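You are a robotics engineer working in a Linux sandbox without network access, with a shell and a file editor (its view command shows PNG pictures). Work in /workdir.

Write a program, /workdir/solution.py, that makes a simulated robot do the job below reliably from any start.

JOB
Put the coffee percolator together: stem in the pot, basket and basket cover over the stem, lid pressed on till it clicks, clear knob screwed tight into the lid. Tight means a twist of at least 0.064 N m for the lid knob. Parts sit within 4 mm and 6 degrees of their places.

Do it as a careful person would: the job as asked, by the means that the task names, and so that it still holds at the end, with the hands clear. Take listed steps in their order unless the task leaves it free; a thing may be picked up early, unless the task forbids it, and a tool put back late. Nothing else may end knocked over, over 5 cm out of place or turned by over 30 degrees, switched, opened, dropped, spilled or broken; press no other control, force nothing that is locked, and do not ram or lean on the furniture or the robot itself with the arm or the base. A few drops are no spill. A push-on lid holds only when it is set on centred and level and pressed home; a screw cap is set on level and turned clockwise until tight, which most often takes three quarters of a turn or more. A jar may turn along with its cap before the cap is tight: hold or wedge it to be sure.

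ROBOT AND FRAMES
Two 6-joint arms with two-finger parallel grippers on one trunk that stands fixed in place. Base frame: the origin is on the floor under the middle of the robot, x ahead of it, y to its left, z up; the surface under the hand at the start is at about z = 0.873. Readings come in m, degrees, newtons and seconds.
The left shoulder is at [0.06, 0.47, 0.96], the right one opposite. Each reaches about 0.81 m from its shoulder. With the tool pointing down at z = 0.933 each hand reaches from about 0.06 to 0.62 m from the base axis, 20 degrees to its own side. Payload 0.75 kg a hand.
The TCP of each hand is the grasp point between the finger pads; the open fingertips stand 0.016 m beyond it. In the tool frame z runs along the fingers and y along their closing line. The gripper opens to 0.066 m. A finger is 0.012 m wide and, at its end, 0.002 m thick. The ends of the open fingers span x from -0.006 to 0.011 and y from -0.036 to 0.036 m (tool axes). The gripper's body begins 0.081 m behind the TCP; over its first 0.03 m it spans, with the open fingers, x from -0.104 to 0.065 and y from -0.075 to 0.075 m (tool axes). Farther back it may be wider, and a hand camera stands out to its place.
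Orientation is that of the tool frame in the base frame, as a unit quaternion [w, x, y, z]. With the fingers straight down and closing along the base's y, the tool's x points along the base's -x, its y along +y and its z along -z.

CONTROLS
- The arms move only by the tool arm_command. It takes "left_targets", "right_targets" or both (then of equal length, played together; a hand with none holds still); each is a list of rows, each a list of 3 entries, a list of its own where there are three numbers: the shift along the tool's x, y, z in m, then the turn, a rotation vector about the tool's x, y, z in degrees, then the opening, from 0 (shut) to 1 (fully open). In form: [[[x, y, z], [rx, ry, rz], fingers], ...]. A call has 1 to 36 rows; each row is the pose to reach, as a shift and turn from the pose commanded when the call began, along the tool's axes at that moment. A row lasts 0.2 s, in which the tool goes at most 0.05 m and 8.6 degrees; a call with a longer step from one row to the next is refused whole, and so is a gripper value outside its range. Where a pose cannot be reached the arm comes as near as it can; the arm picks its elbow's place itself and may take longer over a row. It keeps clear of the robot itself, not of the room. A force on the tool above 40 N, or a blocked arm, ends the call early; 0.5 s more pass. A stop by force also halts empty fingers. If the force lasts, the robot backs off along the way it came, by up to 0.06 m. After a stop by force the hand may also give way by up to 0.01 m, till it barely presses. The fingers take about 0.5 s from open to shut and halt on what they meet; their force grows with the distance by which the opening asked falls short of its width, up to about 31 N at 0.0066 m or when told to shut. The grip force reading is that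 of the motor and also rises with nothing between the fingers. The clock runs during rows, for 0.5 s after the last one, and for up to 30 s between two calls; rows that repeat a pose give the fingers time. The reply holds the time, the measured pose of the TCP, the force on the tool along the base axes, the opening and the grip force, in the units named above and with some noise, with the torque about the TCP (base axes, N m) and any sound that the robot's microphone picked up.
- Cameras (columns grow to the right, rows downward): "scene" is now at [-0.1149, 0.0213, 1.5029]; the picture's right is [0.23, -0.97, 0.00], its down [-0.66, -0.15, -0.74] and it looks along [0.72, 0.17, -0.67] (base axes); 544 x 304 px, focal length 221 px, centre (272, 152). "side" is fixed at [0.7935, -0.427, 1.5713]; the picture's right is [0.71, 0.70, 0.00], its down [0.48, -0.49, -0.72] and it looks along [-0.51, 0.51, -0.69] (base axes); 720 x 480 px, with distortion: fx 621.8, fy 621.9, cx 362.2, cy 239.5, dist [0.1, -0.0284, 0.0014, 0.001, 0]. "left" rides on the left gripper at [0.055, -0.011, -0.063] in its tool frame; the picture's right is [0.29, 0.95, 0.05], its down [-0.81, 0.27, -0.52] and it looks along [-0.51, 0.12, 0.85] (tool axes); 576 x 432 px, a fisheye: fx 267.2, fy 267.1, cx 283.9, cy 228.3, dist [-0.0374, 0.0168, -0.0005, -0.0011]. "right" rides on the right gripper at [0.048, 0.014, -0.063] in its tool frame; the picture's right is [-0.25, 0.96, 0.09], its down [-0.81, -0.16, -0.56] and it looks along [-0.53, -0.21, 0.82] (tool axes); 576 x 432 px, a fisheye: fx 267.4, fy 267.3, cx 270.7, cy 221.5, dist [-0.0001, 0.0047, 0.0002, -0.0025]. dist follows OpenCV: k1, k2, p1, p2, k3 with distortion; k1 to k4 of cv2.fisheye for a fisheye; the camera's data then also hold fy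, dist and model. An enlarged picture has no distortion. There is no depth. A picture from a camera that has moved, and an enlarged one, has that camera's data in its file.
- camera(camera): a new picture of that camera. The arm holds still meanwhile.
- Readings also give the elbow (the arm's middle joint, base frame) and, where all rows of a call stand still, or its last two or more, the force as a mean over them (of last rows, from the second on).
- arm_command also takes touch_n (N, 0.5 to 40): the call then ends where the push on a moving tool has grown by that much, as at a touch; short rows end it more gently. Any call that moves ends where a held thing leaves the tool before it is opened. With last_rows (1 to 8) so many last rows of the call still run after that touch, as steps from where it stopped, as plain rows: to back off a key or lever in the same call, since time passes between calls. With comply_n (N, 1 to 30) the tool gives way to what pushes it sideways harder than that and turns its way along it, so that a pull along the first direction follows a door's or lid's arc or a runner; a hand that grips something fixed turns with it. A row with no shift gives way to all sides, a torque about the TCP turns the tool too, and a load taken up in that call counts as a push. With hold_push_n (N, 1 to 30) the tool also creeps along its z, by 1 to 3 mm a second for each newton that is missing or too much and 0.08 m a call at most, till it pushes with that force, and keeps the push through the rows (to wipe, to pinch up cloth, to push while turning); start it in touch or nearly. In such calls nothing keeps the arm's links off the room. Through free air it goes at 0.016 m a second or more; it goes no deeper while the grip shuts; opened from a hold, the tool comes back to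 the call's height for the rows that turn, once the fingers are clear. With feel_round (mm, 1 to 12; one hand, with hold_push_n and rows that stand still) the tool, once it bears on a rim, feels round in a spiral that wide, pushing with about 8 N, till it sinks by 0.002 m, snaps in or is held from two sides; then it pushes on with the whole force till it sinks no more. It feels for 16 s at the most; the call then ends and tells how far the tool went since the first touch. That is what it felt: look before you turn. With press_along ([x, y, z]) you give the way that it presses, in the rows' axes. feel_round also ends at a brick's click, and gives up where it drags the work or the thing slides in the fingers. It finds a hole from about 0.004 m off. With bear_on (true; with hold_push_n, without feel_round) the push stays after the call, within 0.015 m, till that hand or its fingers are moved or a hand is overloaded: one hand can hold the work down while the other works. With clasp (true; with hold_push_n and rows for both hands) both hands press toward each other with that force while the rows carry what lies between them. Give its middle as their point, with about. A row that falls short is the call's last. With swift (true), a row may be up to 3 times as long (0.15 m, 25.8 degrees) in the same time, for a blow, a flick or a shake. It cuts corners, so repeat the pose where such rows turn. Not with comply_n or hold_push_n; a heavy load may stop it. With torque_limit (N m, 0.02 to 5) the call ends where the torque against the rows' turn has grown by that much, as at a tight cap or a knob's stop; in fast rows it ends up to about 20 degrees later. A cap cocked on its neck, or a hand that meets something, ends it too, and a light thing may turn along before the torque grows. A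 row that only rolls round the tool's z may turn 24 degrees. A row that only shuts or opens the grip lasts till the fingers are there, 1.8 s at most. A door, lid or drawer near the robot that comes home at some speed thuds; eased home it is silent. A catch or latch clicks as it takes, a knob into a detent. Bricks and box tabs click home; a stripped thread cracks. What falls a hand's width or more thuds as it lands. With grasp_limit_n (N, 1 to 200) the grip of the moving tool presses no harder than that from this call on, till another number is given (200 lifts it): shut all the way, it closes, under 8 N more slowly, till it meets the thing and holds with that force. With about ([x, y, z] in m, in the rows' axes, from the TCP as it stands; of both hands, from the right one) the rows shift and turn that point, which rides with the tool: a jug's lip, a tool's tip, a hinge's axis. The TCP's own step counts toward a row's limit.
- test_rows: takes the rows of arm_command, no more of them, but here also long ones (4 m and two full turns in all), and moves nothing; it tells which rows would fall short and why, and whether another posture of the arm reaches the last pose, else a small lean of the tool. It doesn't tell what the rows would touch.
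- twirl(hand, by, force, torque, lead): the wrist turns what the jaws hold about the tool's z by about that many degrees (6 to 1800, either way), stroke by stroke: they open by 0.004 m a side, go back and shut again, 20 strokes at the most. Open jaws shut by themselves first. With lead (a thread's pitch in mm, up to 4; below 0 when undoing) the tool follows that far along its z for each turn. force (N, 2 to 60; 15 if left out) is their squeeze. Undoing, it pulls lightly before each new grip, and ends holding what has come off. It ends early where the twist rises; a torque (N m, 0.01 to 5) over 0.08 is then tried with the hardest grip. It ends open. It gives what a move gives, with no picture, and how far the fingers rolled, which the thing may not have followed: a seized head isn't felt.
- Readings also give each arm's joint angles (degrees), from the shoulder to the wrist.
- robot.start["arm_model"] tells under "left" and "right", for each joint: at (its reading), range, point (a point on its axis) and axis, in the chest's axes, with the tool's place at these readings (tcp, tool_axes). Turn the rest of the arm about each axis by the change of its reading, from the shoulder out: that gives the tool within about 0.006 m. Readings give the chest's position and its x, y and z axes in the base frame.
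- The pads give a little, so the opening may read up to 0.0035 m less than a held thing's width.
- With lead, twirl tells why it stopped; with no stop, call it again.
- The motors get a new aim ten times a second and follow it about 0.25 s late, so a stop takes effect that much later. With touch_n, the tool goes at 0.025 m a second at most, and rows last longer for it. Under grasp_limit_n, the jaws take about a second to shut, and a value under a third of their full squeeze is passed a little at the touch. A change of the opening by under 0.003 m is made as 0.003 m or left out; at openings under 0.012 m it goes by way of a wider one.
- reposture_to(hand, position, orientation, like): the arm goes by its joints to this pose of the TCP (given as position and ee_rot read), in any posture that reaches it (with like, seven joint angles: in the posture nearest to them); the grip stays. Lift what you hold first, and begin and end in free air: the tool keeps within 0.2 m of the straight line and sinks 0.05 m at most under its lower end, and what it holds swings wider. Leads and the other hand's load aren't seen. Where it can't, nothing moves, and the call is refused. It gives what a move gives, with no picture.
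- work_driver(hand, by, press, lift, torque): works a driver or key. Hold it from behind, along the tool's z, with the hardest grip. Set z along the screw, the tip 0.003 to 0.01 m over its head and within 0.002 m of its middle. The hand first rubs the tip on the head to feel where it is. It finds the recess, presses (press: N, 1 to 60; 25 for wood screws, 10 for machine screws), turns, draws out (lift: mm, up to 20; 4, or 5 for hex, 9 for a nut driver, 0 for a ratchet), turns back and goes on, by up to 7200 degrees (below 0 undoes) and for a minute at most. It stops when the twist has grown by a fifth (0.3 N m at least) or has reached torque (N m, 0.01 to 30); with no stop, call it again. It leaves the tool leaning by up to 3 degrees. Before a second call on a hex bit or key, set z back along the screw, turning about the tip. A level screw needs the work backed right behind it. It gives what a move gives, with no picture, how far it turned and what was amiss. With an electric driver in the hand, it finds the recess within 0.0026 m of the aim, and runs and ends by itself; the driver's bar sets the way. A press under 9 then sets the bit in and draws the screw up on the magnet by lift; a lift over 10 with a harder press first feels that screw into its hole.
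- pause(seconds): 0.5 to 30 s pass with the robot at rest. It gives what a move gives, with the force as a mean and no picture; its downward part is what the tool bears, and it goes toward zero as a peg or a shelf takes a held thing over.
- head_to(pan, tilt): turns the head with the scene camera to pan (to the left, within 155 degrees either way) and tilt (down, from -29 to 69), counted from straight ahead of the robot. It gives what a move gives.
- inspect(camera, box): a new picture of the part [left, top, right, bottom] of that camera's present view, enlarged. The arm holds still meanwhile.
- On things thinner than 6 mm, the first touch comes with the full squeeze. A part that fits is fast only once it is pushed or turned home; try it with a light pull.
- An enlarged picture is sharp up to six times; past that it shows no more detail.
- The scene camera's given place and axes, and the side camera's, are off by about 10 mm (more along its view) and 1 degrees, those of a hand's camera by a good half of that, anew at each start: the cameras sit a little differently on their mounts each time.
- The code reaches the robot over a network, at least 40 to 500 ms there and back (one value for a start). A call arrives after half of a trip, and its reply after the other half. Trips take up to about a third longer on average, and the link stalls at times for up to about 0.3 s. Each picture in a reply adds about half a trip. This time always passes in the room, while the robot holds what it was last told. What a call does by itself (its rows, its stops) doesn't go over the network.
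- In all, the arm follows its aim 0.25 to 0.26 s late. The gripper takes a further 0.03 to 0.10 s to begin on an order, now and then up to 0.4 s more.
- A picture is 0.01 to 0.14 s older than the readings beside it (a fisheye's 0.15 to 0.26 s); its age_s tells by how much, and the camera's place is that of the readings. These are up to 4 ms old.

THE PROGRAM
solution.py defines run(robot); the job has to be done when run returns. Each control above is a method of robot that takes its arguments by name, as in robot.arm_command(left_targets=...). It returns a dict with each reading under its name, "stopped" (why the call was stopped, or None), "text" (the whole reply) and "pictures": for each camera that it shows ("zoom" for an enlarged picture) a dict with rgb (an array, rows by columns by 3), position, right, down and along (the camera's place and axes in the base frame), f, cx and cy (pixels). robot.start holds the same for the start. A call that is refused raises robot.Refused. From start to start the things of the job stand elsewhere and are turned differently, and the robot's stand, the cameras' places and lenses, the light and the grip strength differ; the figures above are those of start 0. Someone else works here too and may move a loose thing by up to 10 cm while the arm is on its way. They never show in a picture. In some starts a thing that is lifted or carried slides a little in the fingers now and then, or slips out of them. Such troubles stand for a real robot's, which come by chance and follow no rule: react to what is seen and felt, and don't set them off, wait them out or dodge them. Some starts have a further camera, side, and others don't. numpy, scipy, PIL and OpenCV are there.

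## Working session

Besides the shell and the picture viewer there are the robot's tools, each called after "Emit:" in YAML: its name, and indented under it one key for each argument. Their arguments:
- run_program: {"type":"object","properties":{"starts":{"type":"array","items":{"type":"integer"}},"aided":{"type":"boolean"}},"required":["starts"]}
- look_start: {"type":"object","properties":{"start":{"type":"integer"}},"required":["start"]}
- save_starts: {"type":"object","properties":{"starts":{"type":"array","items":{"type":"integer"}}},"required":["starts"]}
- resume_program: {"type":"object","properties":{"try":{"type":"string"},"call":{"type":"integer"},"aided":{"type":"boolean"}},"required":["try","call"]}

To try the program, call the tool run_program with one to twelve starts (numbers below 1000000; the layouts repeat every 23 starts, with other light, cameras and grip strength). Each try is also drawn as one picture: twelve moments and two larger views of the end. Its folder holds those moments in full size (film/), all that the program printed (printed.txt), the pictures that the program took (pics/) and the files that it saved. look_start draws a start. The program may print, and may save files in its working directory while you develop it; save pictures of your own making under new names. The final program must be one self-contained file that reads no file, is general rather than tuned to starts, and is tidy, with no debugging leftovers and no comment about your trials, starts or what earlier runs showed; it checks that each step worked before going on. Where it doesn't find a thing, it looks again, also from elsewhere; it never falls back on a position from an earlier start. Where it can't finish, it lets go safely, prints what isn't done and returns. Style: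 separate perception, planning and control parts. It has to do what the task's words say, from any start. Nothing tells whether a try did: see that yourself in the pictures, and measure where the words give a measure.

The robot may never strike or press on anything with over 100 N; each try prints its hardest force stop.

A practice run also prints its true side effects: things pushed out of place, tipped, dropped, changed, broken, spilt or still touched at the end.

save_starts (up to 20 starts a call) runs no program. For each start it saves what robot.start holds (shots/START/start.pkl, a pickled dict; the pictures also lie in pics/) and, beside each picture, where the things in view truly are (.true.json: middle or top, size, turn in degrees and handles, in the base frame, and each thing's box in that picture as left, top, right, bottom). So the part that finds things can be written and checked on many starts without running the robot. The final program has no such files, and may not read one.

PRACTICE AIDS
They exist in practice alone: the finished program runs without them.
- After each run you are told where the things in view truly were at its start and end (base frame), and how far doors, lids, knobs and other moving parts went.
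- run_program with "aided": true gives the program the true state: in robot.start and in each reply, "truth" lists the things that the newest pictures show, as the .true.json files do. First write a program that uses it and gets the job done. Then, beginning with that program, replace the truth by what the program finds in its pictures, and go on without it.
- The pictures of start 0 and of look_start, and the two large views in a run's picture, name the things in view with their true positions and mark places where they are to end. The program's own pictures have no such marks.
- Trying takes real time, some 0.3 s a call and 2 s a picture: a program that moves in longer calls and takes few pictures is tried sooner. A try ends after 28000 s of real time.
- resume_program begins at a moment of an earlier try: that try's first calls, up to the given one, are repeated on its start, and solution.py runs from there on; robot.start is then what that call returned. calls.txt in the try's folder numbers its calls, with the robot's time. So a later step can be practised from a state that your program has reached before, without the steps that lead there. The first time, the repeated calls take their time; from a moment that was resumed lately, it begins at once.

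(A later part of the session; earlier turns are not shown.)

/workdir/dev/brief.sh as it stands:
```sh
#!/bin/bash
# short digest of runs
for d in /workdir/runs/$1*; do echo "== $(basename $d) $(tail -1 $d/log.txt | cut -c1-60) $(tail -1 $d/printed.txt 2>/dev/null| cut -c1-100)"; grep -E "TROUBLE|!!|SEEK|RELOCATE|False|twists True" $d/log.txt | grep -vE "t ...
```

Emit:
run_program:
  starts: [93,96,97,98,99,100,101,103,104,105,106,107]

```text
start 93: the program ran to its end; ended at 673 s after 361 calls; force stops 0; side effects: none; picture: runs/029_start93/film.png
truly, at the start (base frame, m): percolator pot middle [0.497, 0.04, 0.939], turned -78.0 degrees; percolator stem middle [0.366, 0.245, 0.943], turned 49.0 degrees; percolator basket middle [0.499, 0.213, 0.892], turned -107.0 degrees; basket cover middle [0.381, 0.106, 0.879], turned -98.0 degrees; percolator lid middle [0.474, -0.181, 0.886], turned 72.0 degrees; lid knob middle [0.341, -0.021, 0.884], turned 35.0 degrees; tea bag middle [0.596, -0.203, 0.872]; tea bag middle [0.587, -0.267, 0.872]; dial middle [0.644, 0.181, 0.917], turned to 0.0 degrees (shut 0.0, open 355.0); utensil drawer middle [0.472, -0.019, 0.739], slid to 0.0 (shut 0.0, open 0.36)
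truly, at the end (base frame, m): percolator pot middle [0.376, 0.157, 0.939], turned -118.0 degrees; percolator stem middle [0.383, 0.168, 0.947], turned -92.0 degrees; percolator basket middle [0.383, 0.168, 0.962], turned -101.0 degrees; basket cover middle [0.383, 0.168, 0.99], turned -115.0 degrees; percolator lid middle [0.383, 0.169, 1.017], turned 60.0 degrees; lid knob middle [0.383, 0.169, 1.042], turned -146.0 degrees; enamel mug middle [0.61, -0.515, 0.906], turned -135.0 degrees; tea bag middle [0.587, -0.267, 0.872]; enamel mug middle [0.645, -0.355, 0.906], turned 107.0 degrees
truly, parts that move: dial turns from 0 (shut) to 355 (open) degrees: 0 at the start, 0 to 0 on the way, 0 at the end; utensil drawer slides from 0 (shut) to 360 (open) mm: 0 at the start, 0 to 0 on the way, 0 at the end

start 96: the program ran to its end; ended at 489 s after 254 calls; force stops 0; side effects: none; picture: runs/029_start96/film.png
truly, at the start (base frame, m): percolator pot middle [0.513, 0.063, 0.941], turned -94.0 degrees; percolator stem middle [0.324, 0.269, 0.945], turned 164.0 degrees; percolator basket middle [0.456, 0.29, 0.896], turned -93.0 degrees; basket cover middle [0.37, 0.173, 0.884], turned -68.0 degrees; percolator lid middle [0.382, -0.037, 0.89], turned 97.0 degrees; lid knob middle [0.307, 0.115, 0.888], turned -174.0 degrees; dial middle [0.609, 0.268, 0.922], turned to 0.0 degrees (shut 0.0, open 355.0); kitchen timer middle [0.609, 0.268, 0.891], turned -82.0 degrees; enamel mug middle [0.571, -0.268, 0.912], turned 158.0 degrees; enamel mug middle [0.638, -0.42, 0.912], turned -127.0 degrees; utensil drawer middle [0.434, 0.053, 0.744], slid to 0.0 (shut 0.0, open 0.36)
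truly, at the end (base frame, m): percolator pot middle [0.418, 0.201, 0.941], turned -126.0 degrees; percolator stem middle [0.425, 0.211, 0.949], turned 18.0 degrees; percolator basket middle [0.424, 0.211, 0.963], turned -176.0 degrees; basket cover middle [0.424, 0.211, 0.991], turned -100.0 degrees; percolator lid middle [0.425, 0.212, 1.017], turned 86.0 degrees; lid knob middle [0.425, 0.212, 1.041], turned -78.0 degrees; enamel mug middle [0.571, -0.268, 0.912], turned 158.0 degrees; dial middle [0.609, 0.268, 0.922], turned to 0.0 degrees (shut 0.0, open 355.0); kitchen timer middle [0.609, 0.268, 0.891], turned -82.0 degrees; enamel mug middle [0.638, -0.42, 0.912], turned -127.0 degrees
truly, parts that move: dial turns from 0 (shut) to 355 (open) degrees: 0 at the start, 0 to 0 on the way, 0 at the end; utensil drawer slides from 0 (shut) to 360 (open) mm: 0 at the start, 0 to 0 on the way, 0 at the end

start 97: the program ran to its end; ended at 144 s after 64 calls; force stops 0; side effects: none; picture: runs/029_start97/film.png
truly, at the start (base frame, m): percolator pot middle [0.528, 0.037, 0.933], turned -106.0 degrees; percolator stem middle [0.436, 0.288, 0.937], turned -75.0 degrees; percolator basket middle [0.52, 0.209, 0.889], turned -7.0 degrees; basket cover middle [0.413, 0.187, 0.877], turned -100.0 degrees; percolator lid middle [0.46, -0.127, 0.883], turned -49.0 degrees; lid knob middle [0.69, 0.124, 0.881], turned 13.0 degrees; tea strainer middle [0.364, -0.144, 0.731], turned -87.0 degrees; wooden spoon middle [0.369, 0.157, 0.714], turned -95.0 degrees; utensil drawer middle [0.444, 0.03, 0.738], slid to 0.0545 (shut 0.0, open 0.36); tea bag middle [0.616, -0.164, 0.871]; tea bag middle [0.606, -0.228, 0.871]; enamel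 mug middle [0.573, -0.333, 0.905], turned 177.0 degrees
truly, at the end (base frame, m): percolator pot middle [0.528, 0.037, 0.933], turned -106.0 degrees; percolator stem middle [0.436, 0.288, 0.937], turned -75.0 degrees; percolator basket middle [0.52, 0.209, 0.889], turned -7.0 degrees; basket cover middle [0.413, 0.187, 0.877], turned -100.0 degrees; percolator lid middle [0.46, -0.127, 0.883], turned -49.0 degrees; lid knob middle [0.69, 0.124, 0.881], turned 13.0 degrees; enamel mug middle [0.573, -0.333, 0.905], turned 177.0 degrees; enamel mug middle [0.604, -0.519, 0.905], turned -95.0 degrees
truly, parts that move: utensil drawer slides from 0 (shut) to 360 (open) mm: 54.5 at the start, 54.5 to 54.5 on the way, 54.5 at the end; dial turns from 0 (shut) to 355 (open) degrees: 0 at the start, 0 to 0 on the way, 0 at the end
Not done: the left arm has no clear way

start 98: the program ran to its end; ended at 392 s after 226 calls; force stops 0; side effects: none; picture: runs/029_start98/film.png
truly, at the start (base frame, m): percolator pot middle [0.498, 0.128, 0.941], turned -147.0 degrees; percolator stem middle [0.336, 0.286, 0.945], turned 45.0 degrees; percolator basket middle [0.38, -0.108, 0.895], turned -155.0 degrees; basket cover middle [0.343, 0.113, 0.882], turned -111.0 degrees; percolator lid middle [0.454, 0.288, 0.889], turned 155.0 degrees; lid knob middle [0.416, 0.018, 0.887], turned 58.0 degrees; dial middle [0.562, 0.286, 0.92], turned to 0.0 degrees (shut 0.0, open 355.0); tea bag middle [0.58, -0.092, 0.876]; kitchen timer middle [0.562, 0.286, 0.89], turned -48.0 degrees; tea bag middle [0.583, -0.157, 0.876]; utensil drawer middle [0.423, 0.065, 0.743], slid to 0.0 (shut 0.0, open 0.36); enamel mug middle [0.605, -0.253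, 0.91], turned 151.0 degrees
truly, at the end (base frame, m): percolator pot middle [0.354, 0.158, 0.941], turned -173.0 degrees; percolator stem middle [0.366, 0.159, 0.949], turned 29.0 degrees; percolator basket middle [0.366, 0.16, 0.964], turned -160.0 degrees; basket cover middle [0.366, 0.16, 0.992], turned -94.0 degrees; percolator lid middle [0.367, 0.16, 1.018], turned 108.0 degrees; lid knob middle [0.367, 0.16, 1.043], turned -81.0 degrees; dial middle [0.562, 0.286, 0.92], turned to 0.0 degrees (shut 0.0, open 355.0); kitchen timer middle [0.562, 0.286, 0.89], turned -48.0 degrees; enamel mug middle [0.605, -0.253, 0.91], turned 151.0 degrees; dish brush middle [0.61, 0.396, 0.891], turned 6.0 degrees
truly, parts that move: dial turns from 0 (shut) to 355 (open) degrees: 0 at the start, 0 to 0 on the way, 0 at the end; utensil drawer slides from 0 (shut) to 360 (open) mm: 0 at the start, 0 to 0 on the way, 0 at the end

start 99: the program ran to its end; ended at 583 s after 310 calls; force stops 0; side effects: none; picture: runs/029_start99/film.png
truly, at the start (base frame, m): percolator pot middle [0.594, 0.05, 0.936], turned 95.0 degrees; percolator stem middle [0.38, 0.285, 0.94], turned 175.0 degrees; percolator basket middle [0.515, 0.287, 0.89], turned 92.0 degrees; basket cover middle [0.412, 0.024, 0.877], turned -62.0 degrees; percolator lid middle [0.433, -0.188, 0.884], turned -14.0 degrees; lid knob middle [0.464, 0.205, 0.881], turned 10.0 degrees; tea bag middle [0.594, -0.16, 0.87]; wooden spoon middle [0.335, 0.15, 0.714], turned -92.0 degrees; dial middle [0.671, 0.24, 0.915], turned to 0.0 degrees (shut 0.0, open 355.0); tea strainer middle [0.343, -0.152, 0.73], turned -84.0 degrees; utensil drawer middle [0.415, 0.026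, 0.737], slid to 0.0528 (shut 0.0, open 0.36); tea bag middle [0.586, -0.225, 0.87]; kitchen timer middle [0.671, 0.24, 0.884], turned -69.0 degrees
truly, at the end (base frame, m): percolator pot middle [0.408, 0.193, 0.936], turned 59.0 degrees; percolator stem middle [0.401, 0.181, 0.944], turned 27.0 degrees; percolator basket middle [0.401, 0.181, 0.959], turned 77.0 degrees; basket cover middle [0.401, 0.181, 0.987], turned -107.0 degrees; percolator lid middle [0.401, 0.182, 1.014], turned -22.0 degrees; lid knob middle [0.401, 0.182, 1.038], turned 50.0 degrees; enamel mug middle [0.619, -0.517, 0.906], turned -133.0 degrees
truly, parts that move: dial turns from 0 (shut) to 355 (open) degrees: 0 at the start, 0 to 0 on the way, 0 at the end; utensil drawer slides from 0 (shut) to 360 (open) mm: 52.8 at the start, 52.8 to 52.8 on the way, 52.8 at the end; linen drawer slides from 0 (shut) to 360 (open) mm: 0 at the start, 0 to 0 on the way, 0 at the end

start 100: the program ran to its end; ended at 561 s after 314 calls; force stops 0; side effects: none; picture: runs/029_start100/film.png
truly, at the start (base frame, m): percolator pot middle [0.508, 0.014, 0.931], turned -56.0 degrees; percolator stem middle [0.353, 0.227, 0.935], turned 62.0 degrees; percolator basket middle [0.351, -0.061, 0.888], turned -163.0 degrees; basket cover middle [0.358, 0.095, 0.876], turned -69.0 degrees; percolator lid middle [0.449, 0.192, 0.882], turned 175.0 degrees; lid knob middle [0.38, -0.173, 0.88], turned -49.0 degrees; dial middle [0.604, 0.182, 0.914], turned to 0.0 degrees (shut 0.0, open 355.0); kitchen timer middle [0.604, 0.182, 0.884], turned -79.0 degrees; utensil drawer middle [0.467, -0.046, 0.737], slid to 0.0 (shut 0.0, open 0.36); tea bag middle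 [0.613, -0.214, 0.87]
truly, at the end (base frame, m): percolator pot middle [0.379, 0.158, 0.931], turned -81.0 degrees; percolator stem middle [0.378, 0.169, 0.939], turned 43.0 degrees; percolator basket middle [0.378, 0.169, 0.953], turned -148.0 degrees; basket cover middle [0.378, 0.169, 0.979], turned -115.0 degrees; percolator lid middle [0.378, 0.17, 1.005], turned 87.0 degrees; lid knob middle [0.378, 0.17, 1.028], turned 52.0 degrees
truly, parts that move: dial turns from 0 (shut) to 355 (open) degrees: 0 at the start, 0 to 0 on the way, 0 at the end; utensil drawer slides from 0 (shut) to 360 (open) mm: 0 at the start, 0 to 0 on the way, 0 at the end; spray bottle trigger turns from 0 (shut) to 20 (open) degrees: -0 at the start, -0 to -0 on the way, -0 at the end

start 101: the program ran to its end; ended at 532 s after 257 calls; force stops 0; side effects: none; picture: runs/029_start101/film.png
truly, at the start (base frame, m): percolator pot middle [0.517, 0.013, 0.929], turned 13.0 degrees; percolator stem middle [0.408, 0.26, 0.932], turned -48.0 degrees; percolator basket middle [0.371, -0.096, 0.885], turned -57.0 degrees; basket cover middle [0.346, 0.087, 0.873], turned -112.0 degrees; percolator lid middle [0.479, 0.167, 0.88], turned 75.0 degrees; lid knob middle [0.369, -0.006, 0.878], turned -88.0 degrees; dial middle [0.61, 0.226, 0.912], turned to 0.0 degrees (shut 0.0, open 355.0); kitchen timer middle [0.61, 0.226, 0.881], turned -65.0 degrees; tea bag middle [0.607, -0.127, 0.867]; utensil drawer middle [0.452, 0.031, 0.734], slid to 0.0 (shut 0.0, open 0.36); tea bag middle [0.61, -0.192, 0.867]
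truly, at the end (base frame, m): percolator pot middle [0.387, 0.146, 0.929], turned -4.0 degrees; percolator stem middle [0.374, 0.147, 0.936], turned -116.0 degrees; percolator basket middle [0.374, 0.147, 0.95], turned -63.0 degrees; basket cover middle [0.374, 0.147, 0.976], turned -89.0 degrees; percolator lid middle [0.375, 0.147, 1.002], turned 46.0 degrees; lid knob middle [0.375, 0.147, 1.025], turned 123.0 degrees; dial middle [0.61, 0.226, 0.912], turned to 0.0 degrees (shut 0.0, open 355.0)
truly, parts that move: dial turns from 0 (shut) to 355 (open) degrees: 0 at the start, 0 to 0 on the way, 0 at the end; utensil drawer slides from 0 (shut) to 360 (open) mm: 0 at the start, 0 to 0 on the way, 0 at the end

start 103: the program ran to its end; ended at 468 s after 239 calls; force stops 0; side effects: none; picture: runs/029_start103/film.png
truly, at the start (base frame, m): percolator pot middle [0.487, 0.105, 0.929], turned 25.0 degrees; percolator stem middle [0.345, 0.253, 0.932], turned 73.0 degrees; percolator basket middle [0.461, 0.27, 0.885], turned 105.0 degrees; basket cover middle [0.319, 0.072, 0.873], turned -177.0 degrees; percolator lid middle [0.409, -0.07, 0.879], turned -120.0 degrees; lid knob middle [0.401, 0.203, 0.877], turned -81.0 degrees; dial middle [0.571, 0.314, 0.911], turned to 0.0 degrees (shut 0.0, open 355.0); kitchen timer middle [0.571, 0.314, 0.881], turned -59.0 degrees; pepper shaker middle [0.647, 0.333, 0.907], turned -93.0 degrees; tea bag middle [0.6, -0.08, 0.867]; salt shaker middle [0.67, 0.269, 0.909], turned -70.0 degrees; tea bag middle [0.605, -0.144, 0.867]; dish brush middle [0.619, 0.409, 0.884], turned 7.0 degrees; utensil drawer middle [0.439, 0.073, 0.734], slid to 0.0 (shut 0.0, open 0.36)
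truly, at the end (base frame, m): percolator pot middle [0.338, 0.082, 0.929], turned 0.0 degrees; percolator stem middle [0.326, 0.081, 0.936], turned 67.0 degrees; percolator basket middle [0.326, 0.081, 0.95], turned 40.0 degrees; basket cover middle [0.326, 0.081, 0.977], turned -179.0 degrees; percolator lid middle [0.325, 0.083, 1.002], turned -144.0 degrees; lid knob middle [0.325, 0.083, 1.025], turned 1.0 degrees; dial middle [0.571, 0.314, 0.911], turned to 0.0 degrees (shut 0.0, open 355.0); kitchen timer middle [0.571, 0.314, 0.881], turned -59.0 degrees; enamel mug middle [0.591, -0.288, 0.903], turned -146.0 degrees; pepper shaker middle [0.647, 0.333, 0.907], turned -93.0 degrees
truly, parts that move: dial turns from 0 (shut) to 355 (open) degrees: 0 at the start, 0 to 0 on the way, 0 at the end; utensil drawer slides from 0 (shut) to 360 (open) mm: 0 at the start, 0 to 0 on the way, 0 at the end

start 104: the program ran to its end; ended at 56 s after 26 calls; force stops 0; side effects: none; picture: runs/029_start104/film.png
truly, at the start (base frame, m): percolator pot middle [0.507, 0.025, 0.933], turned 138.0 degrees; percolator stem middle [0.313, 0.249, 0.937], turned -12.0 degrees; percolator basket middle [0.375, -0.201, 0.887], turned 11.0 degrees; basket cover middle [0.326, 0.03, 0.875], turned 18.0 degrees; percolator lid middle [0.429, 0.235, 0.881], turned -11.0 degrees; lid knob middle [0.519, -0.09, 0.879], turned 26.0 degrees; dial middle [0.553, 0.215, 0.913], turned to 0.0 degrees (shut 0.0, open 355.0); kitchen timer middle [0.553, 0.215, 0.882], turned -102.0 degrees; tea bag middle [0.581, -0.182, 0.868]; utensil drawer middle [0.434, -0.016, 0.735], slid to 0.0 (shut 0.0, open 0.36); tea bag middle [0.581, -0.247, 0.868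]
truly, at the end (base frame, m): percolator pot middle [0.507, 0.025, 0.933], turned 138.0 degrees; percolator stem middle [0.313, 0.249, 0.937], turned -12.0 degrees; percolator basket middle [0.375, -0.201, 0.887], turned 11.0 degrees; basket cover middle [0.326, 0.03, 0.875], turned 18.0 degrees; percolator lid middle [0.429, 0.235, 0.881], turned -11.0 degrees; lid knob middle [0.519, -0.09, 0.879], turned 26.0 degrees; enamel mug middle [0.566, -0.392, 0.905], turned 169.0 degrees; dial middle [0.553, 0.215, 0.913], turned to 0.0 degrees (shut 0.0, open 355.0); kitchen timer middle [0.553, 0.215, 0.882], turned -102.0 degrees; tea bag middle [0.581, -0.247, 0.868]; enamel mug middle [0.638, -0.489, 0.905], turned -127.0 degrees
truly, parts that move: dial turns from 0 (shut) to 355 (open) degrees: 0 at the start, 0 to 0 on the way, 0 at the end; utensil drawer slides from 0 (shut) to 360 (open) mm: 0 at the start, 0 to 0 on the way, 0 at the end
Not done: the left arm was stopped: stopped in row 28 (left hand): the arm was blocked (upper arm on something outside); the commanded pose is now the measured one

start 105: the program ran to its end; ended at 148 s after 63 calls; force stops 0; side effects: perc stem is still touched; picture: runs/029_start105/film.png
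truly, at the start (base frame, m): percolator pot middle [0.496, -0.05, 0.939], turned -75.0 degrees; percolator stem middle [0.363, 0.243, 0.943], turned 66.0 degrees; percolator basket middle [0.33, -0.113, 0.893], turned 173.0 degrees; basket cover middle [0.36, 0.081, 0.88], turned -65.0 degrees; percolator lid middle [0.474, 0.282, 0.887], turned 101.0 degrees; lid knob middle [0.447, 0.177, 0.885], turned -39.0 degrees; tea bag middle [0.575, -0.168, 0.873]; tea bag middle [0.568, -0.232, 0.873]; utensil drawer middle [0.444, 0.012, 0.74], slid to 0.0 (shut 0.0, open 0.36); dial middle [0.65, 0.197, 0.918], turned to 0.0 degrees (shut 0.0, open 355.0)
truly, at the end (base frame, m): percolator pot middle [0.558, 0.001, 0.939], turned -76.0 degrees; percolator stem middle [0.284, 0.398, 1.086], turned 45.0 degrees; percolator basket middle [0.33, -0.113, 0.893], turned 173.0 degrees; basket cover middle [0.36, 0.081, 0.88], turned -65.0 degrees; percolator lid middle [0.474, 0.282, 0.887], turned 101.0 degrees; lid knob middle [0.447, 0.177, 0.885], turned -39.0 degrees; enamel mug middle [0.578, -0.341, 0.911], turned -150.0 degrees; enamel mug middle [0.601, -0.479, 0.911], turned -133.0 degrees; tea bag middle [0.568, -0.232, 0.873]
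truly, parts that move: utensil drawer slides from 0 (shut) to 360 (open) mm: 0 at the start, 0 to 0 on the way, 0 at the end; dial turns from 0 (shut) to 355 (open) degrees: 0 at the start, 0 to 0 on the way, 0 at the end
Not done: the stem cannot be brought to the pot as it is held

start 106: the program ran to its end; ended at 434 s after 229 calls; force stops 0; side effects: none; picture: runs/029_start106/film.png
truly, at the start (base frame, m): percolator pot middle [0.539, 0.056, 0.943], turned -81.0 degrees; percolator stem middle [0.288, 0.31, 0.947], turned -164.0 degrees; percolator basket middle [0.409, 0.313, 0.897], turned -50.0 degrees; basket cover middle [0.312, 0.177, 0.884], turned -46.0 degrees; percolator lid middle [0.398, -0.025, 0.891], turned -136.0 degrees; lid knob middle [0.401, 0.227, 0.889], turned -34.0 degrees; dial middle [0.551, 0.299, 0.922], turned to 0.0 degrees (shut 0.0, open 355.0); kitchen timer middle [0.551, 0.299, 0.892], turned -47.0 degrees; tea bag middle [0.606, -0.07, 0.878]; pepper shaker middle [0.621, 0.343, 0.919], turned -94.0 degrees; tea bag middle [0.613, -0.134, 0.878]; utensil drawer middle [0.44, 0.078, 0.745], slid to 0.0 (shut 0.0, open 0.36); salt shaker middle [0.674, 0.291, 0.916], turned -61.0 degrees
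truly, at the end (base frame, m): percolator pot middle [0.396, 0.164, 0.943], turned -102.0 degrees; percolator stem middle [0.4, 0.177, 0.951], turned 172.0 degrees; percolator basket middle [0.4, 0.177, 0.965], turned -89.0 degrees; basket cover middle [0.4, 0.177, 0.993], turned -83.0 degrees; percolator lid middle [0.399, 0.177, 1.02], turned -150.0 degrees; lid knob middle [0.399, 0.177, 1.044], turned 145.0 degrees; dial middle [0.551, 0.299, 0.922], turned to 0.0 degrees (shut 0.0, open 355.0); kitchen timer middle [0.551, 0.299, 0.892], turned -47.0 degrees; pepper shaker middle [0.621, 0.343, 0.919], turned -94.0 degrees; dish brush middle [0.62, 0.424, 0.895], turned 7.0 degrees
truly, parts that move: dial turns from 0 (shut) to 355 (open) degrees: 0 at the start, 0 to 0 on the way, 0 at the end; utensil drawer slides from 0 (shut) to 360 (open) mm: 0 at the start, 0 to 0 on the way, 0 at the end

start 107: the program ran to its end; ended at 580 s after 294 calls; force stops 0; side effects: none; picture: runs/029_start107/film.png
truly, at the start (base frame, m): percolator pot middle [0.59, 0.018, 0.944], turned -24.0 degrees; percolator stem middle [0.379, 0.158, 0.948], turned -89.0 degrees; percolator basket middle [0.483, 0.263, 0.898], turned -80.0 degrees; basket cover middle [0.396, 0.061, 0.886], turned 73.0 degrees; percolator lid middle [0.45, -0.245, 0.893], turned 68.0 degrees; lid knob middle [0.384, -0.036, 0.89], turned -172.0 degrees
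truly, at the end (base frame, m): percolator pot middle [0.428, 0.203, 0.944], turned -46.0 degrees; percolator stem middle [0.419, 0.212, 0.951], turned -95.0 degrees; percolator basket middle [0.42, 0.212, 0.966], turned -88.0 degrees; basket cover middle [0.42, 0.212, 0.994], turned 47.0 degrees; percolator lid middle [0.419, 0.212, 1.02], turned 107.0 degrees; lid knob middle [0.419, 0.212, 1.044], turned 68.0 degrees; enamel mug middle [0.594, -0.38, 0.918], turned -167.0 degrees
truly, parts that move: dial turns from 0 (shut) to 355 (open) degrees: 0 at the start, 0 to 0 on the way, 0 at the end; utensil drawer slides from 0 (shut) to 360 (open) mm: 0 at the start, 0 to 0 on the way, 0 at the end
```

```bash
cd /workdir && sed -i 's/grep -v "twists False"/grep -vE "twists False|snap None|RELOCATE|TROUBLE.*was stopped|^.[23]. [0-9]*s. SEEK  knob"/' dev/brief.sh && dev/brief.sh 029
```

```text
== 029_start100 [314 561s] END 
[155 276s] TROUBLE the lid is not where it was expected
[157 280s] SEEK  lid
[312 554s]   twists True 33 [10, 7, 10, 7, 13, 8, 9, 10, 9, 9, 10, 5, 8, 18, 22, 33]
== 029_start101 [257 532s] END 
[255 526s]   twists True 26 [10, 7, 7, 7, 11, 9, 8, 6, 10, 12, 12, 3, 6, 11, 24, 25]
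== 029_start103 [239 468s] END 
[236 454s]   twists True 31 [8, 14, 10, 6, 8, 9, 11, 5, 10, 14, 9, 10, 9, 9, 27, 25]
== 029_start104 [26 56s] END Not done: the left arm was stopped: stopped in row 28 (left hand): the arm was blocked (upper arm on
[24 46s] !! None stopped in row 28 (left hand): the arm was blocked (upper arm on something outside); the commanded pose is now th
== 029_start105 [63 148s] END Not done: the stem cannot be brought to the pot as it is held
[60 138s] TROUBLE the pot is not where it was expected
[60 138s] SEEK  pot
[61 138s] TROUBLE the stem cannot be brought to the pot as it is held
== 029_start106 [229 434s] END 
[227 427s]   twists True 27 [7, 8, 5, 8, 8, 9, 9, 10, 6, 11, 9, 4, 7, 15, 21, 26]
== 029_start107 [294 580s] END 
[164 332s] TROUBLE the lid is not where it was expected
[166 336s] SEEK  lid
[292 574s]   twists True 25 [12, 9, 11, 10, 11, 7, 12, 8, 10, 9, 10, 10, 12, 14, 27, 27]
== 029_start93 [361 673s] END 
[46 112s] TROUBLE the left arm has no clear way
[58 141s] TROUBLE the pot is not where it was expected
[60 144s] SEEK  pot
[88 198s]   lower False miss [-2.2  3.2 -6.3] depth 136.1 q [45.9 11.7 91.3  4.9 41.1 -6.9]
[137 278s] SEEK  cover
[237 476s]   lower False miss [-2.3  1.2 -5.6] depth 8.0 q [ 38.2  -7.2 108.2  12.2  43.8 -18.6]
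[244 488s]   lower False miss [-0.7  3.2 -5.3] depth 8.0 q [ 38.9  -6.1 105.9  10.6  47.6 -16.5]
[251 498s]   lower False miss [-1.3  4.9 -8. ] depth 8.0 q [ 39.8  -4.1 102.2   8.   51.8 -14.2]
[262 513s]   lower False miss [-0.7  3.8 -5.9] depth 8.0 q [ 39.8  -4.3 102.7   7.1  51.4 -13.7]
[359 666s]   twists True 28 [10, 8, 11, 13, 8, 10, 12, 11, 12, 10, 10, 7, 10, 16, 33, 30]
== 029_start96 [254 489s] END 
[151 294s] !! None stopped in row 6 (left hand): the held thing left the tool; the commanded pose is now the measured one
[153 297s] SEEK  lid
[252 480s]   twists True 32 [7, 11, 6, 11, 10, 11, 15, 6, 9, 13, 8, 9, 9, 17, 29, 31]
== 029_start97 [64 144s] END Not done: the left arm has no clear way
[38 97s] TROUBLE the left arm has no clear way
[42 97s] SEEK  knob
[46 97s] TROUBLE the left arm has no clear way
[46 97s] SEEK  knob
[50 97s] TROUBLE the left arm has no clear way
[50 97s] SEEK  knob
[54 97s] TROUBLE the left arm has no clear way
[54 97s] SEEK  knob
[58 97s] TROUBLE the left arm has no clear way
[58 97s] SEEK  knob
[62 97s] TROUBLE the left arm has no clear way
== 029_start98 [226 392s] END 
[152 274s] TROUBLE the fingers do not get round the knob
[224 385s]   twists True 25 [9, 11, 7, 6, 10, 8, 7, 10, 8, 10, 7, 11, 9, 16, 28, 30]
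== 029_start99 [310 583s] END 
[308 576s]   twists True 33 [5, 9, 9, 8, 12, 12, 10, 10, 7, 11, 7, 11, 10, 18, 27, 34]
```

```bash
cd /workdir && wc -l src/*.py && cat dev/mk.sh && cat src/m_job.py
```

```text
   97 src/a_geometry.py
  184 src/b_shapes.py
  197 src/c_vision.py
  103 src/d_calibration.py
  127 src/e_search.py
   98 src/f_eyes.py
   99 src/f_world.py
   76 src/g_kinematics.py
  171 src/h_paths.py
  261 src/i_plans.py
  153 src/j_arm.py
   90 src/k_hand.py
  213 src/l_skills.py
  196 src/m_job.py
 2065 total
#!/bin/bash
cd /workdir; : > solution.py
for f in src/*.py "$@"; do [ -s solution.py ] && printf '\n\n' >> solution.py; cat $f >> solution.py; done
python3 -m py_compile solution.py && wc -l solution.py
# ---------------------------------------------------------------------------
# The job
# ---------------------------------------------------------------------------

# The parts of each stage, and how far from the shoulder the pot should, and may, stand for them.
STAGES = [(("stem", "basket", "cover"), 0.53, 0.6), (("lid", "knob"), 0.45, 0.485)]


class Job:
    """Finds the parts, and has the hands put them together."""

    def __init__(self, robot):
        chains = {side: Chain(robot.start, side) for side in ("left", "right")}
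        self.robot, self.calibration = robot, Calibration(chains, counter=0.87)
        self.world = World(self.calibration)
        self.hands = [Hand(robot, self.world, Arm(robot, side, self.calibration)) for side in chains]
        self.worker, self.helper = self.hands
        self.head = Camera(robot, "scene", self.calibration)
        self.missing, self.moved, self.twists = set(), [], []
        self.upset = self.tight = False

    def middle(self):
        """The middle of the counter that the arms reach."""
        return np.array([0.45, 0.05, self.world.counter])

    def survey(self):
        """Finds the parts and the free room, and calibrates the cameras and the working arm."""
        world, calibration = self.world, self.calibration
        for hand in self.hands:
            hand.arm.follow([hand.arm.joints_for(hand.rest)], 0.04)
        self.robot.head_to(pan=5, tilt=45)
        self.head.adopt(self.head.picture())
        view, found = self.head.overview(), []
        for name in ("pot", "stem", "lid", "basket", "cover"):
            sighting = find(view, SHAPES[name], [Pose()], self.middle(), 0.45, [s for _, s in found], 0.08)
            if sighting:
                found.append((name, sighting))
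        for name, sighting in found:
            calibration.add_standing(name, view, sighting)
        world.adopt_marks()
        self.chart(view)
        self.worker.calibrate(6)
        view.pose = self.head.pose
        knob = find(view, world.shape("knob"), [Pose()], self.middle(), 0.42, world.screens(), 0.02)
        if knob:
            world.put("knob", stood_up(knob, world.counter))
        self.chart(view)
        self.missing = {"knob", *ORDER} - (set(world.poses) - {"knob"})

    def chart(self, view):
        """Reads the pot's handle and the bare counter off an overview."""
        world, view.pose = self.world, self.head.pose
        world.handle = find_handle(view, world.body("pot"), world.neighbours("pot"))[0]
        world.worktop = Worktop(view, world.counter, list(map(world.body, world.poses)), world.screens())

    def search_views(self, name):
        """Views in which to look for a part: near where it was, from the head, then from above the counter."""
        world, counter = self.world, self.middle()
        if name in world.poses:
            body = world.body(name)
            hand = self.nearest_hand(body.pose.p)
            if not hand.load:
                hand.face(body.at(body.shape.height / 2), name, [hand.arm.q], (0.24, 0.3))
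            yield hand.camera.wide(), hand.own_screens(), world.standing(body.pose.p).p, 0.15
        for hand in self.hands:
            hand.park()
        yield self.head.overview(), [], counter, 0.45
        for spot in self.worker.planner.search_spots(self.head.pose.p):
            hand = self.nearest_hand(spot)
            if not hand.load:
                hand.face(spot, name, distances=(0.24, 0.3))
                yield hand.camera.wide(), hand.own_screens(), spot, 0.15

    def nearest_hand(self, point):
        """The hand that is to look at a point; the other one gets out of its way."""
        far = self.worker.planner.reach(point) > 0.72 > self.helper.planner.reach(point)
        return self.ready(self.helper if far else self.worker)

    def ready(self, hand):
        for other in self.hands:
            if other is not hand:
                other.park()
        if not hand.calibrated:
            hand.calibrate(4)
        return hand

    def seek(self, name):
        world = self.world
        landmark, height = world.landmark(name)
        for view, screens, middle, reach in self.search_views(name):
            screens = screens + world.neighbours(name)
            sighting = find(view, world.shape(landmark), [Pose(UP * height)], middle, reach, screens, 0.02)
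            if sighting:
                world.put(name, stood_up(sighting, world.counter + height).shifted(-UP * height))
                self.missing.discard(name)
                return
        raise Trouble(f"the {name} cannot be found")

    def relocate(self, name, pot_spot):
        """Moves a part to where the working hand gets at it, off the pot's way; tells whether it could."""
        plans = [(*hand.planner.relocation(name, self.worker.planner, pot_spot), hand) for hand in self.hands]
        cost, spot, hand = min(plans, key=lambda plan: plan[0] + (not plan[2].calibrated))
        if cost < np.inf:
            grip = self.ready(hand).planner.grip(name, spot)[1]
            if not grip:
                raise Trouble(f"there is no way to move the {name}")
            hand.pick(name, *grip)
            hand.set_down(spot)
            self.moved.append(name)
        return cost < np.inf

    def bring_pot(self, name):
        """One step toward having the pot near enough to fit that part; tells whether it made one."""
        planner, foot = self.worker.planner, self.world.poses["pot"].p
        names, wanted, limit = next(stage for stage in STAGES if name in stage[0])
        if planner.reach(foot) < (wanted + 0.02 if name == "stem" and "pot" not in self.moved else limit + 0.01):
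            return False
        spot, blockers = plan_pot_move([hand.planner for hand in self.hands], names, wanted, limit)
        if blockers:
            return any(self.relocate(blocker, spot) for blocker in blockers)
        if norm(spot - foot) > 0.01:
            self.ready(self.worker).draw_pot(spot)
            self.moved.append("pot")
        return norm(spot - foot) > 0.01

    def fit(self, name):
        """One step toward having that part in its seat."""
        world, hand = self.world, self.worker
        if hand.load != name:
            if not world.in_pot(name) and self.bring_pot(name):
                return
            cost, grip = hand.planner.grip(name)
            if cost > 4 + 6 * self.moved.count(name) and self.relocate(name, world.poses["pot"].p):
                return
            if not grip:
                raise Trouble(f"there is no way to take the {name}")
            self.ready(hand).pick(name, *grip)
        hand.set_in(name)
        if name == "lid":
            hand.press_home()
        hand.let_go(0.06)
        if not hand.seated(name) or (name == "lid" and not hand.lid_clicked()):
            raise Trouble(f"the {name} is not home")
        world.fitted.append(name)

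    def recover(self):
        """After a trouble: notes what a hand has lost, and frees the hands."""
        for hand in self.hands:
            if hand.load and (hand.load == "pot" or not hand.feels(hand.load)):
                self.missing.add(hand.load)
                self.world.put(hand.load, self.world.standing(hand.held_pose().p))
                hand.load = hand.held = None
            if not hand.load and norm(hand.arm.tool.p - hand.rest.p) > 0.04:
                hand.arm.grip(max(hand.arm.opening, hand.arm.gap + 0.012))
                hand.lift(0.04)
        self.upset = False

    def step(self):
        """Does the next thing that the state of the work calls for."""
        world = self.world
        name = next((name for name in ORDER if name not in world.fitted), None)
        if self.upset:
            self.recover()
        elif self.missing:
            self.seek("pot" if "pot" in self.missing else min(self.missing))
        elif name and name not in world.poses and self.worker.load != name:
            self.seek(name)
        elif name:
            self.fit(name)
        else:
            self.tight = self.worker.turn_knob(self.twists)

    def assemble(self):
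        self.survey()
        troubles = 0
        for _ in range(80):
            try:
                self.step()
            except Trouble as trouble:
                troubles, self.upset = troubles + 1, True
                if isinstance(trouble, Missing):
                    self.missing.add(trouble.name)
                if troubles > 6:
                    raise
            if self.tight:
                return


def run(robot):
    job = Job(robot)
    try:
        job.assemble()
    except Trouble as trouble:
        print("Not done:", trouble)
    job.worker.lift(0.04)
    job.worker.park()
```

```bash
cd /workdir && cat src/l_skills.py
```

```text
# ---------------------------------------------------------------------------
# Control: taking, setting down and fitting the parts
# ---------------------------------------------------------------------------

TIPS = np.array([0, 0, FINGERTIP])


class Hand(Scout):
    """A scout that also handles the parts."""

    def take(self, name, hold, yaw):
        """Comes down on a part and grips it."""
        arm, world = self.arm, self.world
        above = UP * (world.shape(name).height - world.length(GRIPS[name][0]) + 0.012)
        arm.opening = opening_for(world, name)
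        self.travel(carrying(hold, grip_foot(world, name), yaw).shifted(above + UP * 0.012))
        for _ in range(3):
            moved = self.check_place(name)
            goal = carrying(hold, grip_foot(world, name), yaw)
            arm.line(goal.shifted(above), 0.008)
            if moved < 5 * MM:
                break
        arm.settle(goal.shifted(above), TIPS, 2 * MM, 4 * MM, 3)
        arm.line(goal, 0.008)
        if norm(arm.miss(goal, TIPS)[:3]) > 6 * MM or norm(arm.settle(goal, TIPS, 1 * MM, 1.2 * MM, 4)) > 3.5 * MM:
            raise Trouble(f"the fingers do not get round the {name}")
        self.shut_on(name)
        self.load, self.held = name, Body(world.shape(name), arm.tool.inverse() @ world.poses[name])

    def shut_on(self, name):
        for _ in range(2):
            self.arm.grip(0)
        if not self.feels(name):
            raise Trouble(f"the fingers have not got hold of the {name}")

    def feels(self, name):
        width = self.world.length(GRIPS[name][1])
        return max(width - 5 * MM, 1 * MM) < self.arm.gap < width + 3 * MM

    def held_pose(self):
        return self.arm.tool @ self.held.pose

    def pick(self, name, hold, yaw):
        """Takes a part and lifts it clear."""
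        world = self.world
        self.take(name, hold, yaw)
        rise = hover_height(world) - world.poses[name].p[2] if world.in_pot(name) else 0.025
        del world.poses[name]
        self.arm.line(self.arm.tool.shifted(UP * rise), 0.01)
        self.check_hold()

    def check_hold(self):
        """Looks at how the part lies in the fingers."""
        if not self.feels(self.load):
            raise Trouble(f"the {self.load} has slipped")
        sighting = (self.sight(self.load, 0.008, self.held_pose(), 5 * DEG)[1]
                    or self.sight(self.load, 0.016, self.held_pose(), 10 * DEG)[1])
        if sighting:
            self.held.pose = self.arm.tool.inverse() @ sighting.pose

    def let_go(self, rise=0.04):
        """Opens the fingers and draws them up off the part."""
        arm, name, pose = self.arm, self.load, self.held_pose()
        self.world.put(name, self.world.standing(pose.p) if self.world.stands(pose) else pose)
        self.load = self.held = None
        arm.grip(opening_for(self.world, name) - 0.007)
        self.lift(rise)

    def lift(self, rise):
        self.arm.line(self.planner.pilot(self.arm.gap).raised(self.arm.tool, self.arm.tool.p[2] + rise), 0.01)

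    def set_down(self, spot):
        """Stands the held part on the counter."""
        arm, name = self.arm, self.load
        costs = self.planner.standing_costs(name, self.held, spot)
        if costs.min() == np.inf:
            raise Trouble(f"there is no way to set the {name} down")
        yaw = YAWS[costs.argmin()]
        self.travel(carrying(self.held, spot + UP * 0.025, yaw))
        self.check_hold()
        arm.line(carrying(self.held, spot - UP * 2 * MM, yaw), 0.006, free=False)
        self.let_go()
        self.check_place(name)

    def draw_pot(self, spot):
        """Takes the pot by its rim, and draws it over the counter with most of its weight borne."""
        grip = self.planner.rim_grip(spot)
        if not grip:
            raise Trouble("there is no way to take the pot")
        self.take("pot", *grip)
        arm, start = self.arm, self.arm.tool
        shift = (spot - self.world.poses["pot"].p) * [1, 1, 0]
        for step, pace in ((UP * 0.01, 0.004), (UP * 0.01 + shift, 0.01), (shift, 0.004)):
            arm.line(start.shifted(step), pace, free=False)
        self.let_go()
        self.check_place("pot", 0.02)

    def aim_for(self, name, yaw):
        """Looks past the held part at what it goes into or over; returns the middle of that one's top."""
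        world, mate = self.world, MATES[name]
        for _ in range(3):
            top = world.body(mate).at(world.shape(mate).height)
            hover = carrying(self.held, np.r_[top[:2], hover_height(world)], yaw)
            marks = np.vstack([world.body(part).crown() for part in ("pot", mate)])
            self.travel(*itertools.islice(self.planner.asides(self.camera.mount, self.held, hover, marks), 4))
            if self.check_place("pot") < 8 * MM:
                break
        height = world.shape(mate).height
        top = world.body(mate).at(height)
        sighting = mate != "pot" and self.sight(mate, 5 * MM, tilt=1 * DEG)[1]
        return point_at_height(sighting, height, top[2]) if sighting else top

    def set_in(self, name):
        """Brings the held part down to its seat; the fingers stay shut."""
        arm, world = self.arm, self.world
        cost, yaw, drop = self.planner.fitting(name, self.held)
        if cost == np.inf:
            raise Trouble(f"the {name} cannot be brought to the pot as it is held")
        top = self.aim_for(name, yaw)
        hover = np.r_[top[:2], hover_height(world)]
        depth = top[2] - world.seat(name).p[2] - drop
        for aside in [0 * UP] + [1.5 * MM * heading(angle) for angle in YAWS[::9]]:
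            arm.line(carrying(self.held, hover + aside, yaw), 0.01)
            self.check_hold()
            if self.lower(carrying(self.held, top + aside, yaw), depth):
                return
        arm.line(carrying(self.held, hover, yaw), 0.01)
        raise Trouble(f"the {name} does not go down to its seat")

    def lower(self, entry, depth):
        """Lowers the held part by depth from the pose at which it enters; tells whether it went in."""
        arm, foot = self.arm, self.held.pose.p
        if self.load == "stem":
            entry, depth = entry.shifted(-UP * (depth - 0.008)), 0.008
        for height, across in ((9 * MM, 1.0 * MM), (3.5 * MM, 0.6 * MM)):
            arm.line(entry.shifted(UP * height), 0.012 if self.load == "stem" else 0.004)
            arm.settle(entry.shifted(UP * height), foot, across, 2 * MM, 6)
        for sunk in sorted({min(depth + 2 * MM, 0.011), depth + 2 * MM}):
            goal = entry.shifted(-UP * sunk)
            arm.line(goal, 0.004 if sunk < 0.012 else 0.008, free=False)
            if -arm.miss(goal, foot)[2] > 6.5 * MM:
                return False
        return True

    def lid_clicked(self):
        """Whether the lid has been heard to click home, and not to pop off since."""
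        sounds = [sound for sound in self.arm.sounds if sound in ("snap", "click", "pop")]
        return bool(sounds) and sounds[-1] != "pop"

    def press_home(self):
        """Pushes down what the fingers hold, ever harder, till the lid clicks."""
        arm, q, point = self.arm, self.arm.q, self.arm.tool.to_world(TIPS)
        for force in (6, 12, 16, 19, 22, 25, 28, 31):
            arm.send([arm.pushing(q, point, force)] * 4)
            if self.lid_clicked():
                break
        self.ease_off(force)

    def ease_off(self, force):
        arm = self.arm
        arm.send([arm.pushing(arm.q, arm.tool.to_world(TIPS), share * force) for share in (0.6, 0.3, 0, 0)])
        arm.unsure[:] = True

    def seated(self, name):
        """Looks at a part that has been set in, notes where it is, and tells whether it sits right."""
        world = self.world
        if name != "lid":
            self.check_place("pot")
        seat, shape = world.seat(name), world.shape(name)
        sighting = self.sight(name, 0.008, seat)[1]
        if not sighting:
            raise Missing(name)
        off = point_at_height(sighting, shape.height, seat.p[2] + shape.height) - UP * shape.height - seat.p
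        high = sighting.at(shape.pivot)[2] - seat.p[2] - shape.pivot
        right = (norm(off[:2]) < 4 * MM and angle_between(sighting.pose.axis, UP) < 5 * DEG
                 and (abs(high) < 3.5 * MM or name in ("stem", "knob")))
        world.put(name, seat.shifted(off * [1, 1, 0] * (name != "lid")) if right else sighting.pose)
        return right

    def turn_knob(self, twists):
        """One clockwise stroke of the wrist on the knob, pushing down; tells whether it came tight."""
        arm, world = self.arm, self.world
        roll = np.eye(6)[5] * arm.chain.mirror
        arm.opening = opening_for(world, "knob")

        def over_lid(rise):
            top = world.body("lid").at(world.shape("lid").height)
            q = arm.chain.inverse(Pose(top + UP * (FINGERTIP + rise), attitude(bearing(top - arm.chain.shoulder), 0)))
            if q is None:
                raise Trouble("the knob is out of reach")
            return arm.chain.forward(np.r_[q[:5], -165 * DEG * arm.chain.mirror])

        if norm(arm.tool.p - over_lid(0.005).p) > 0.01:
            self.travel(over_lid(0.035), over_lid(0.028))
        else:
            arm.follow([arm.joints_for(over_lid(0.007))])
        self.check_place("pot", 0.01)
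        arm.line(over_lid(0.005), 0.008)
        arm.settle(over_lid(0.005), TIPS, 0.7 * MM, 1.5 * MM, 5)
        self.shut_on("knob")
        q, point = arm.q, arm.tool.to_world(TIPS)
        aim, tight = arm.pushing(q, point, 9), False
        arm.send([aim] * 3)
        for angle in np.arange(20, 330, 20) * DEG:
            arm.send([aim + roll * (angle - back) for back in (10 * DEG, 0, 0)])
            twists.append(arm.twist())
            if tight := min(twists[-2:]) > np.percentile(twists, 40) + 0.1:
                break
        self.ease_off(9)
        if not self.lid_clicked():
            self.press_home()
        arm.grip(opening_for(world, "knob"))
        return tight
```

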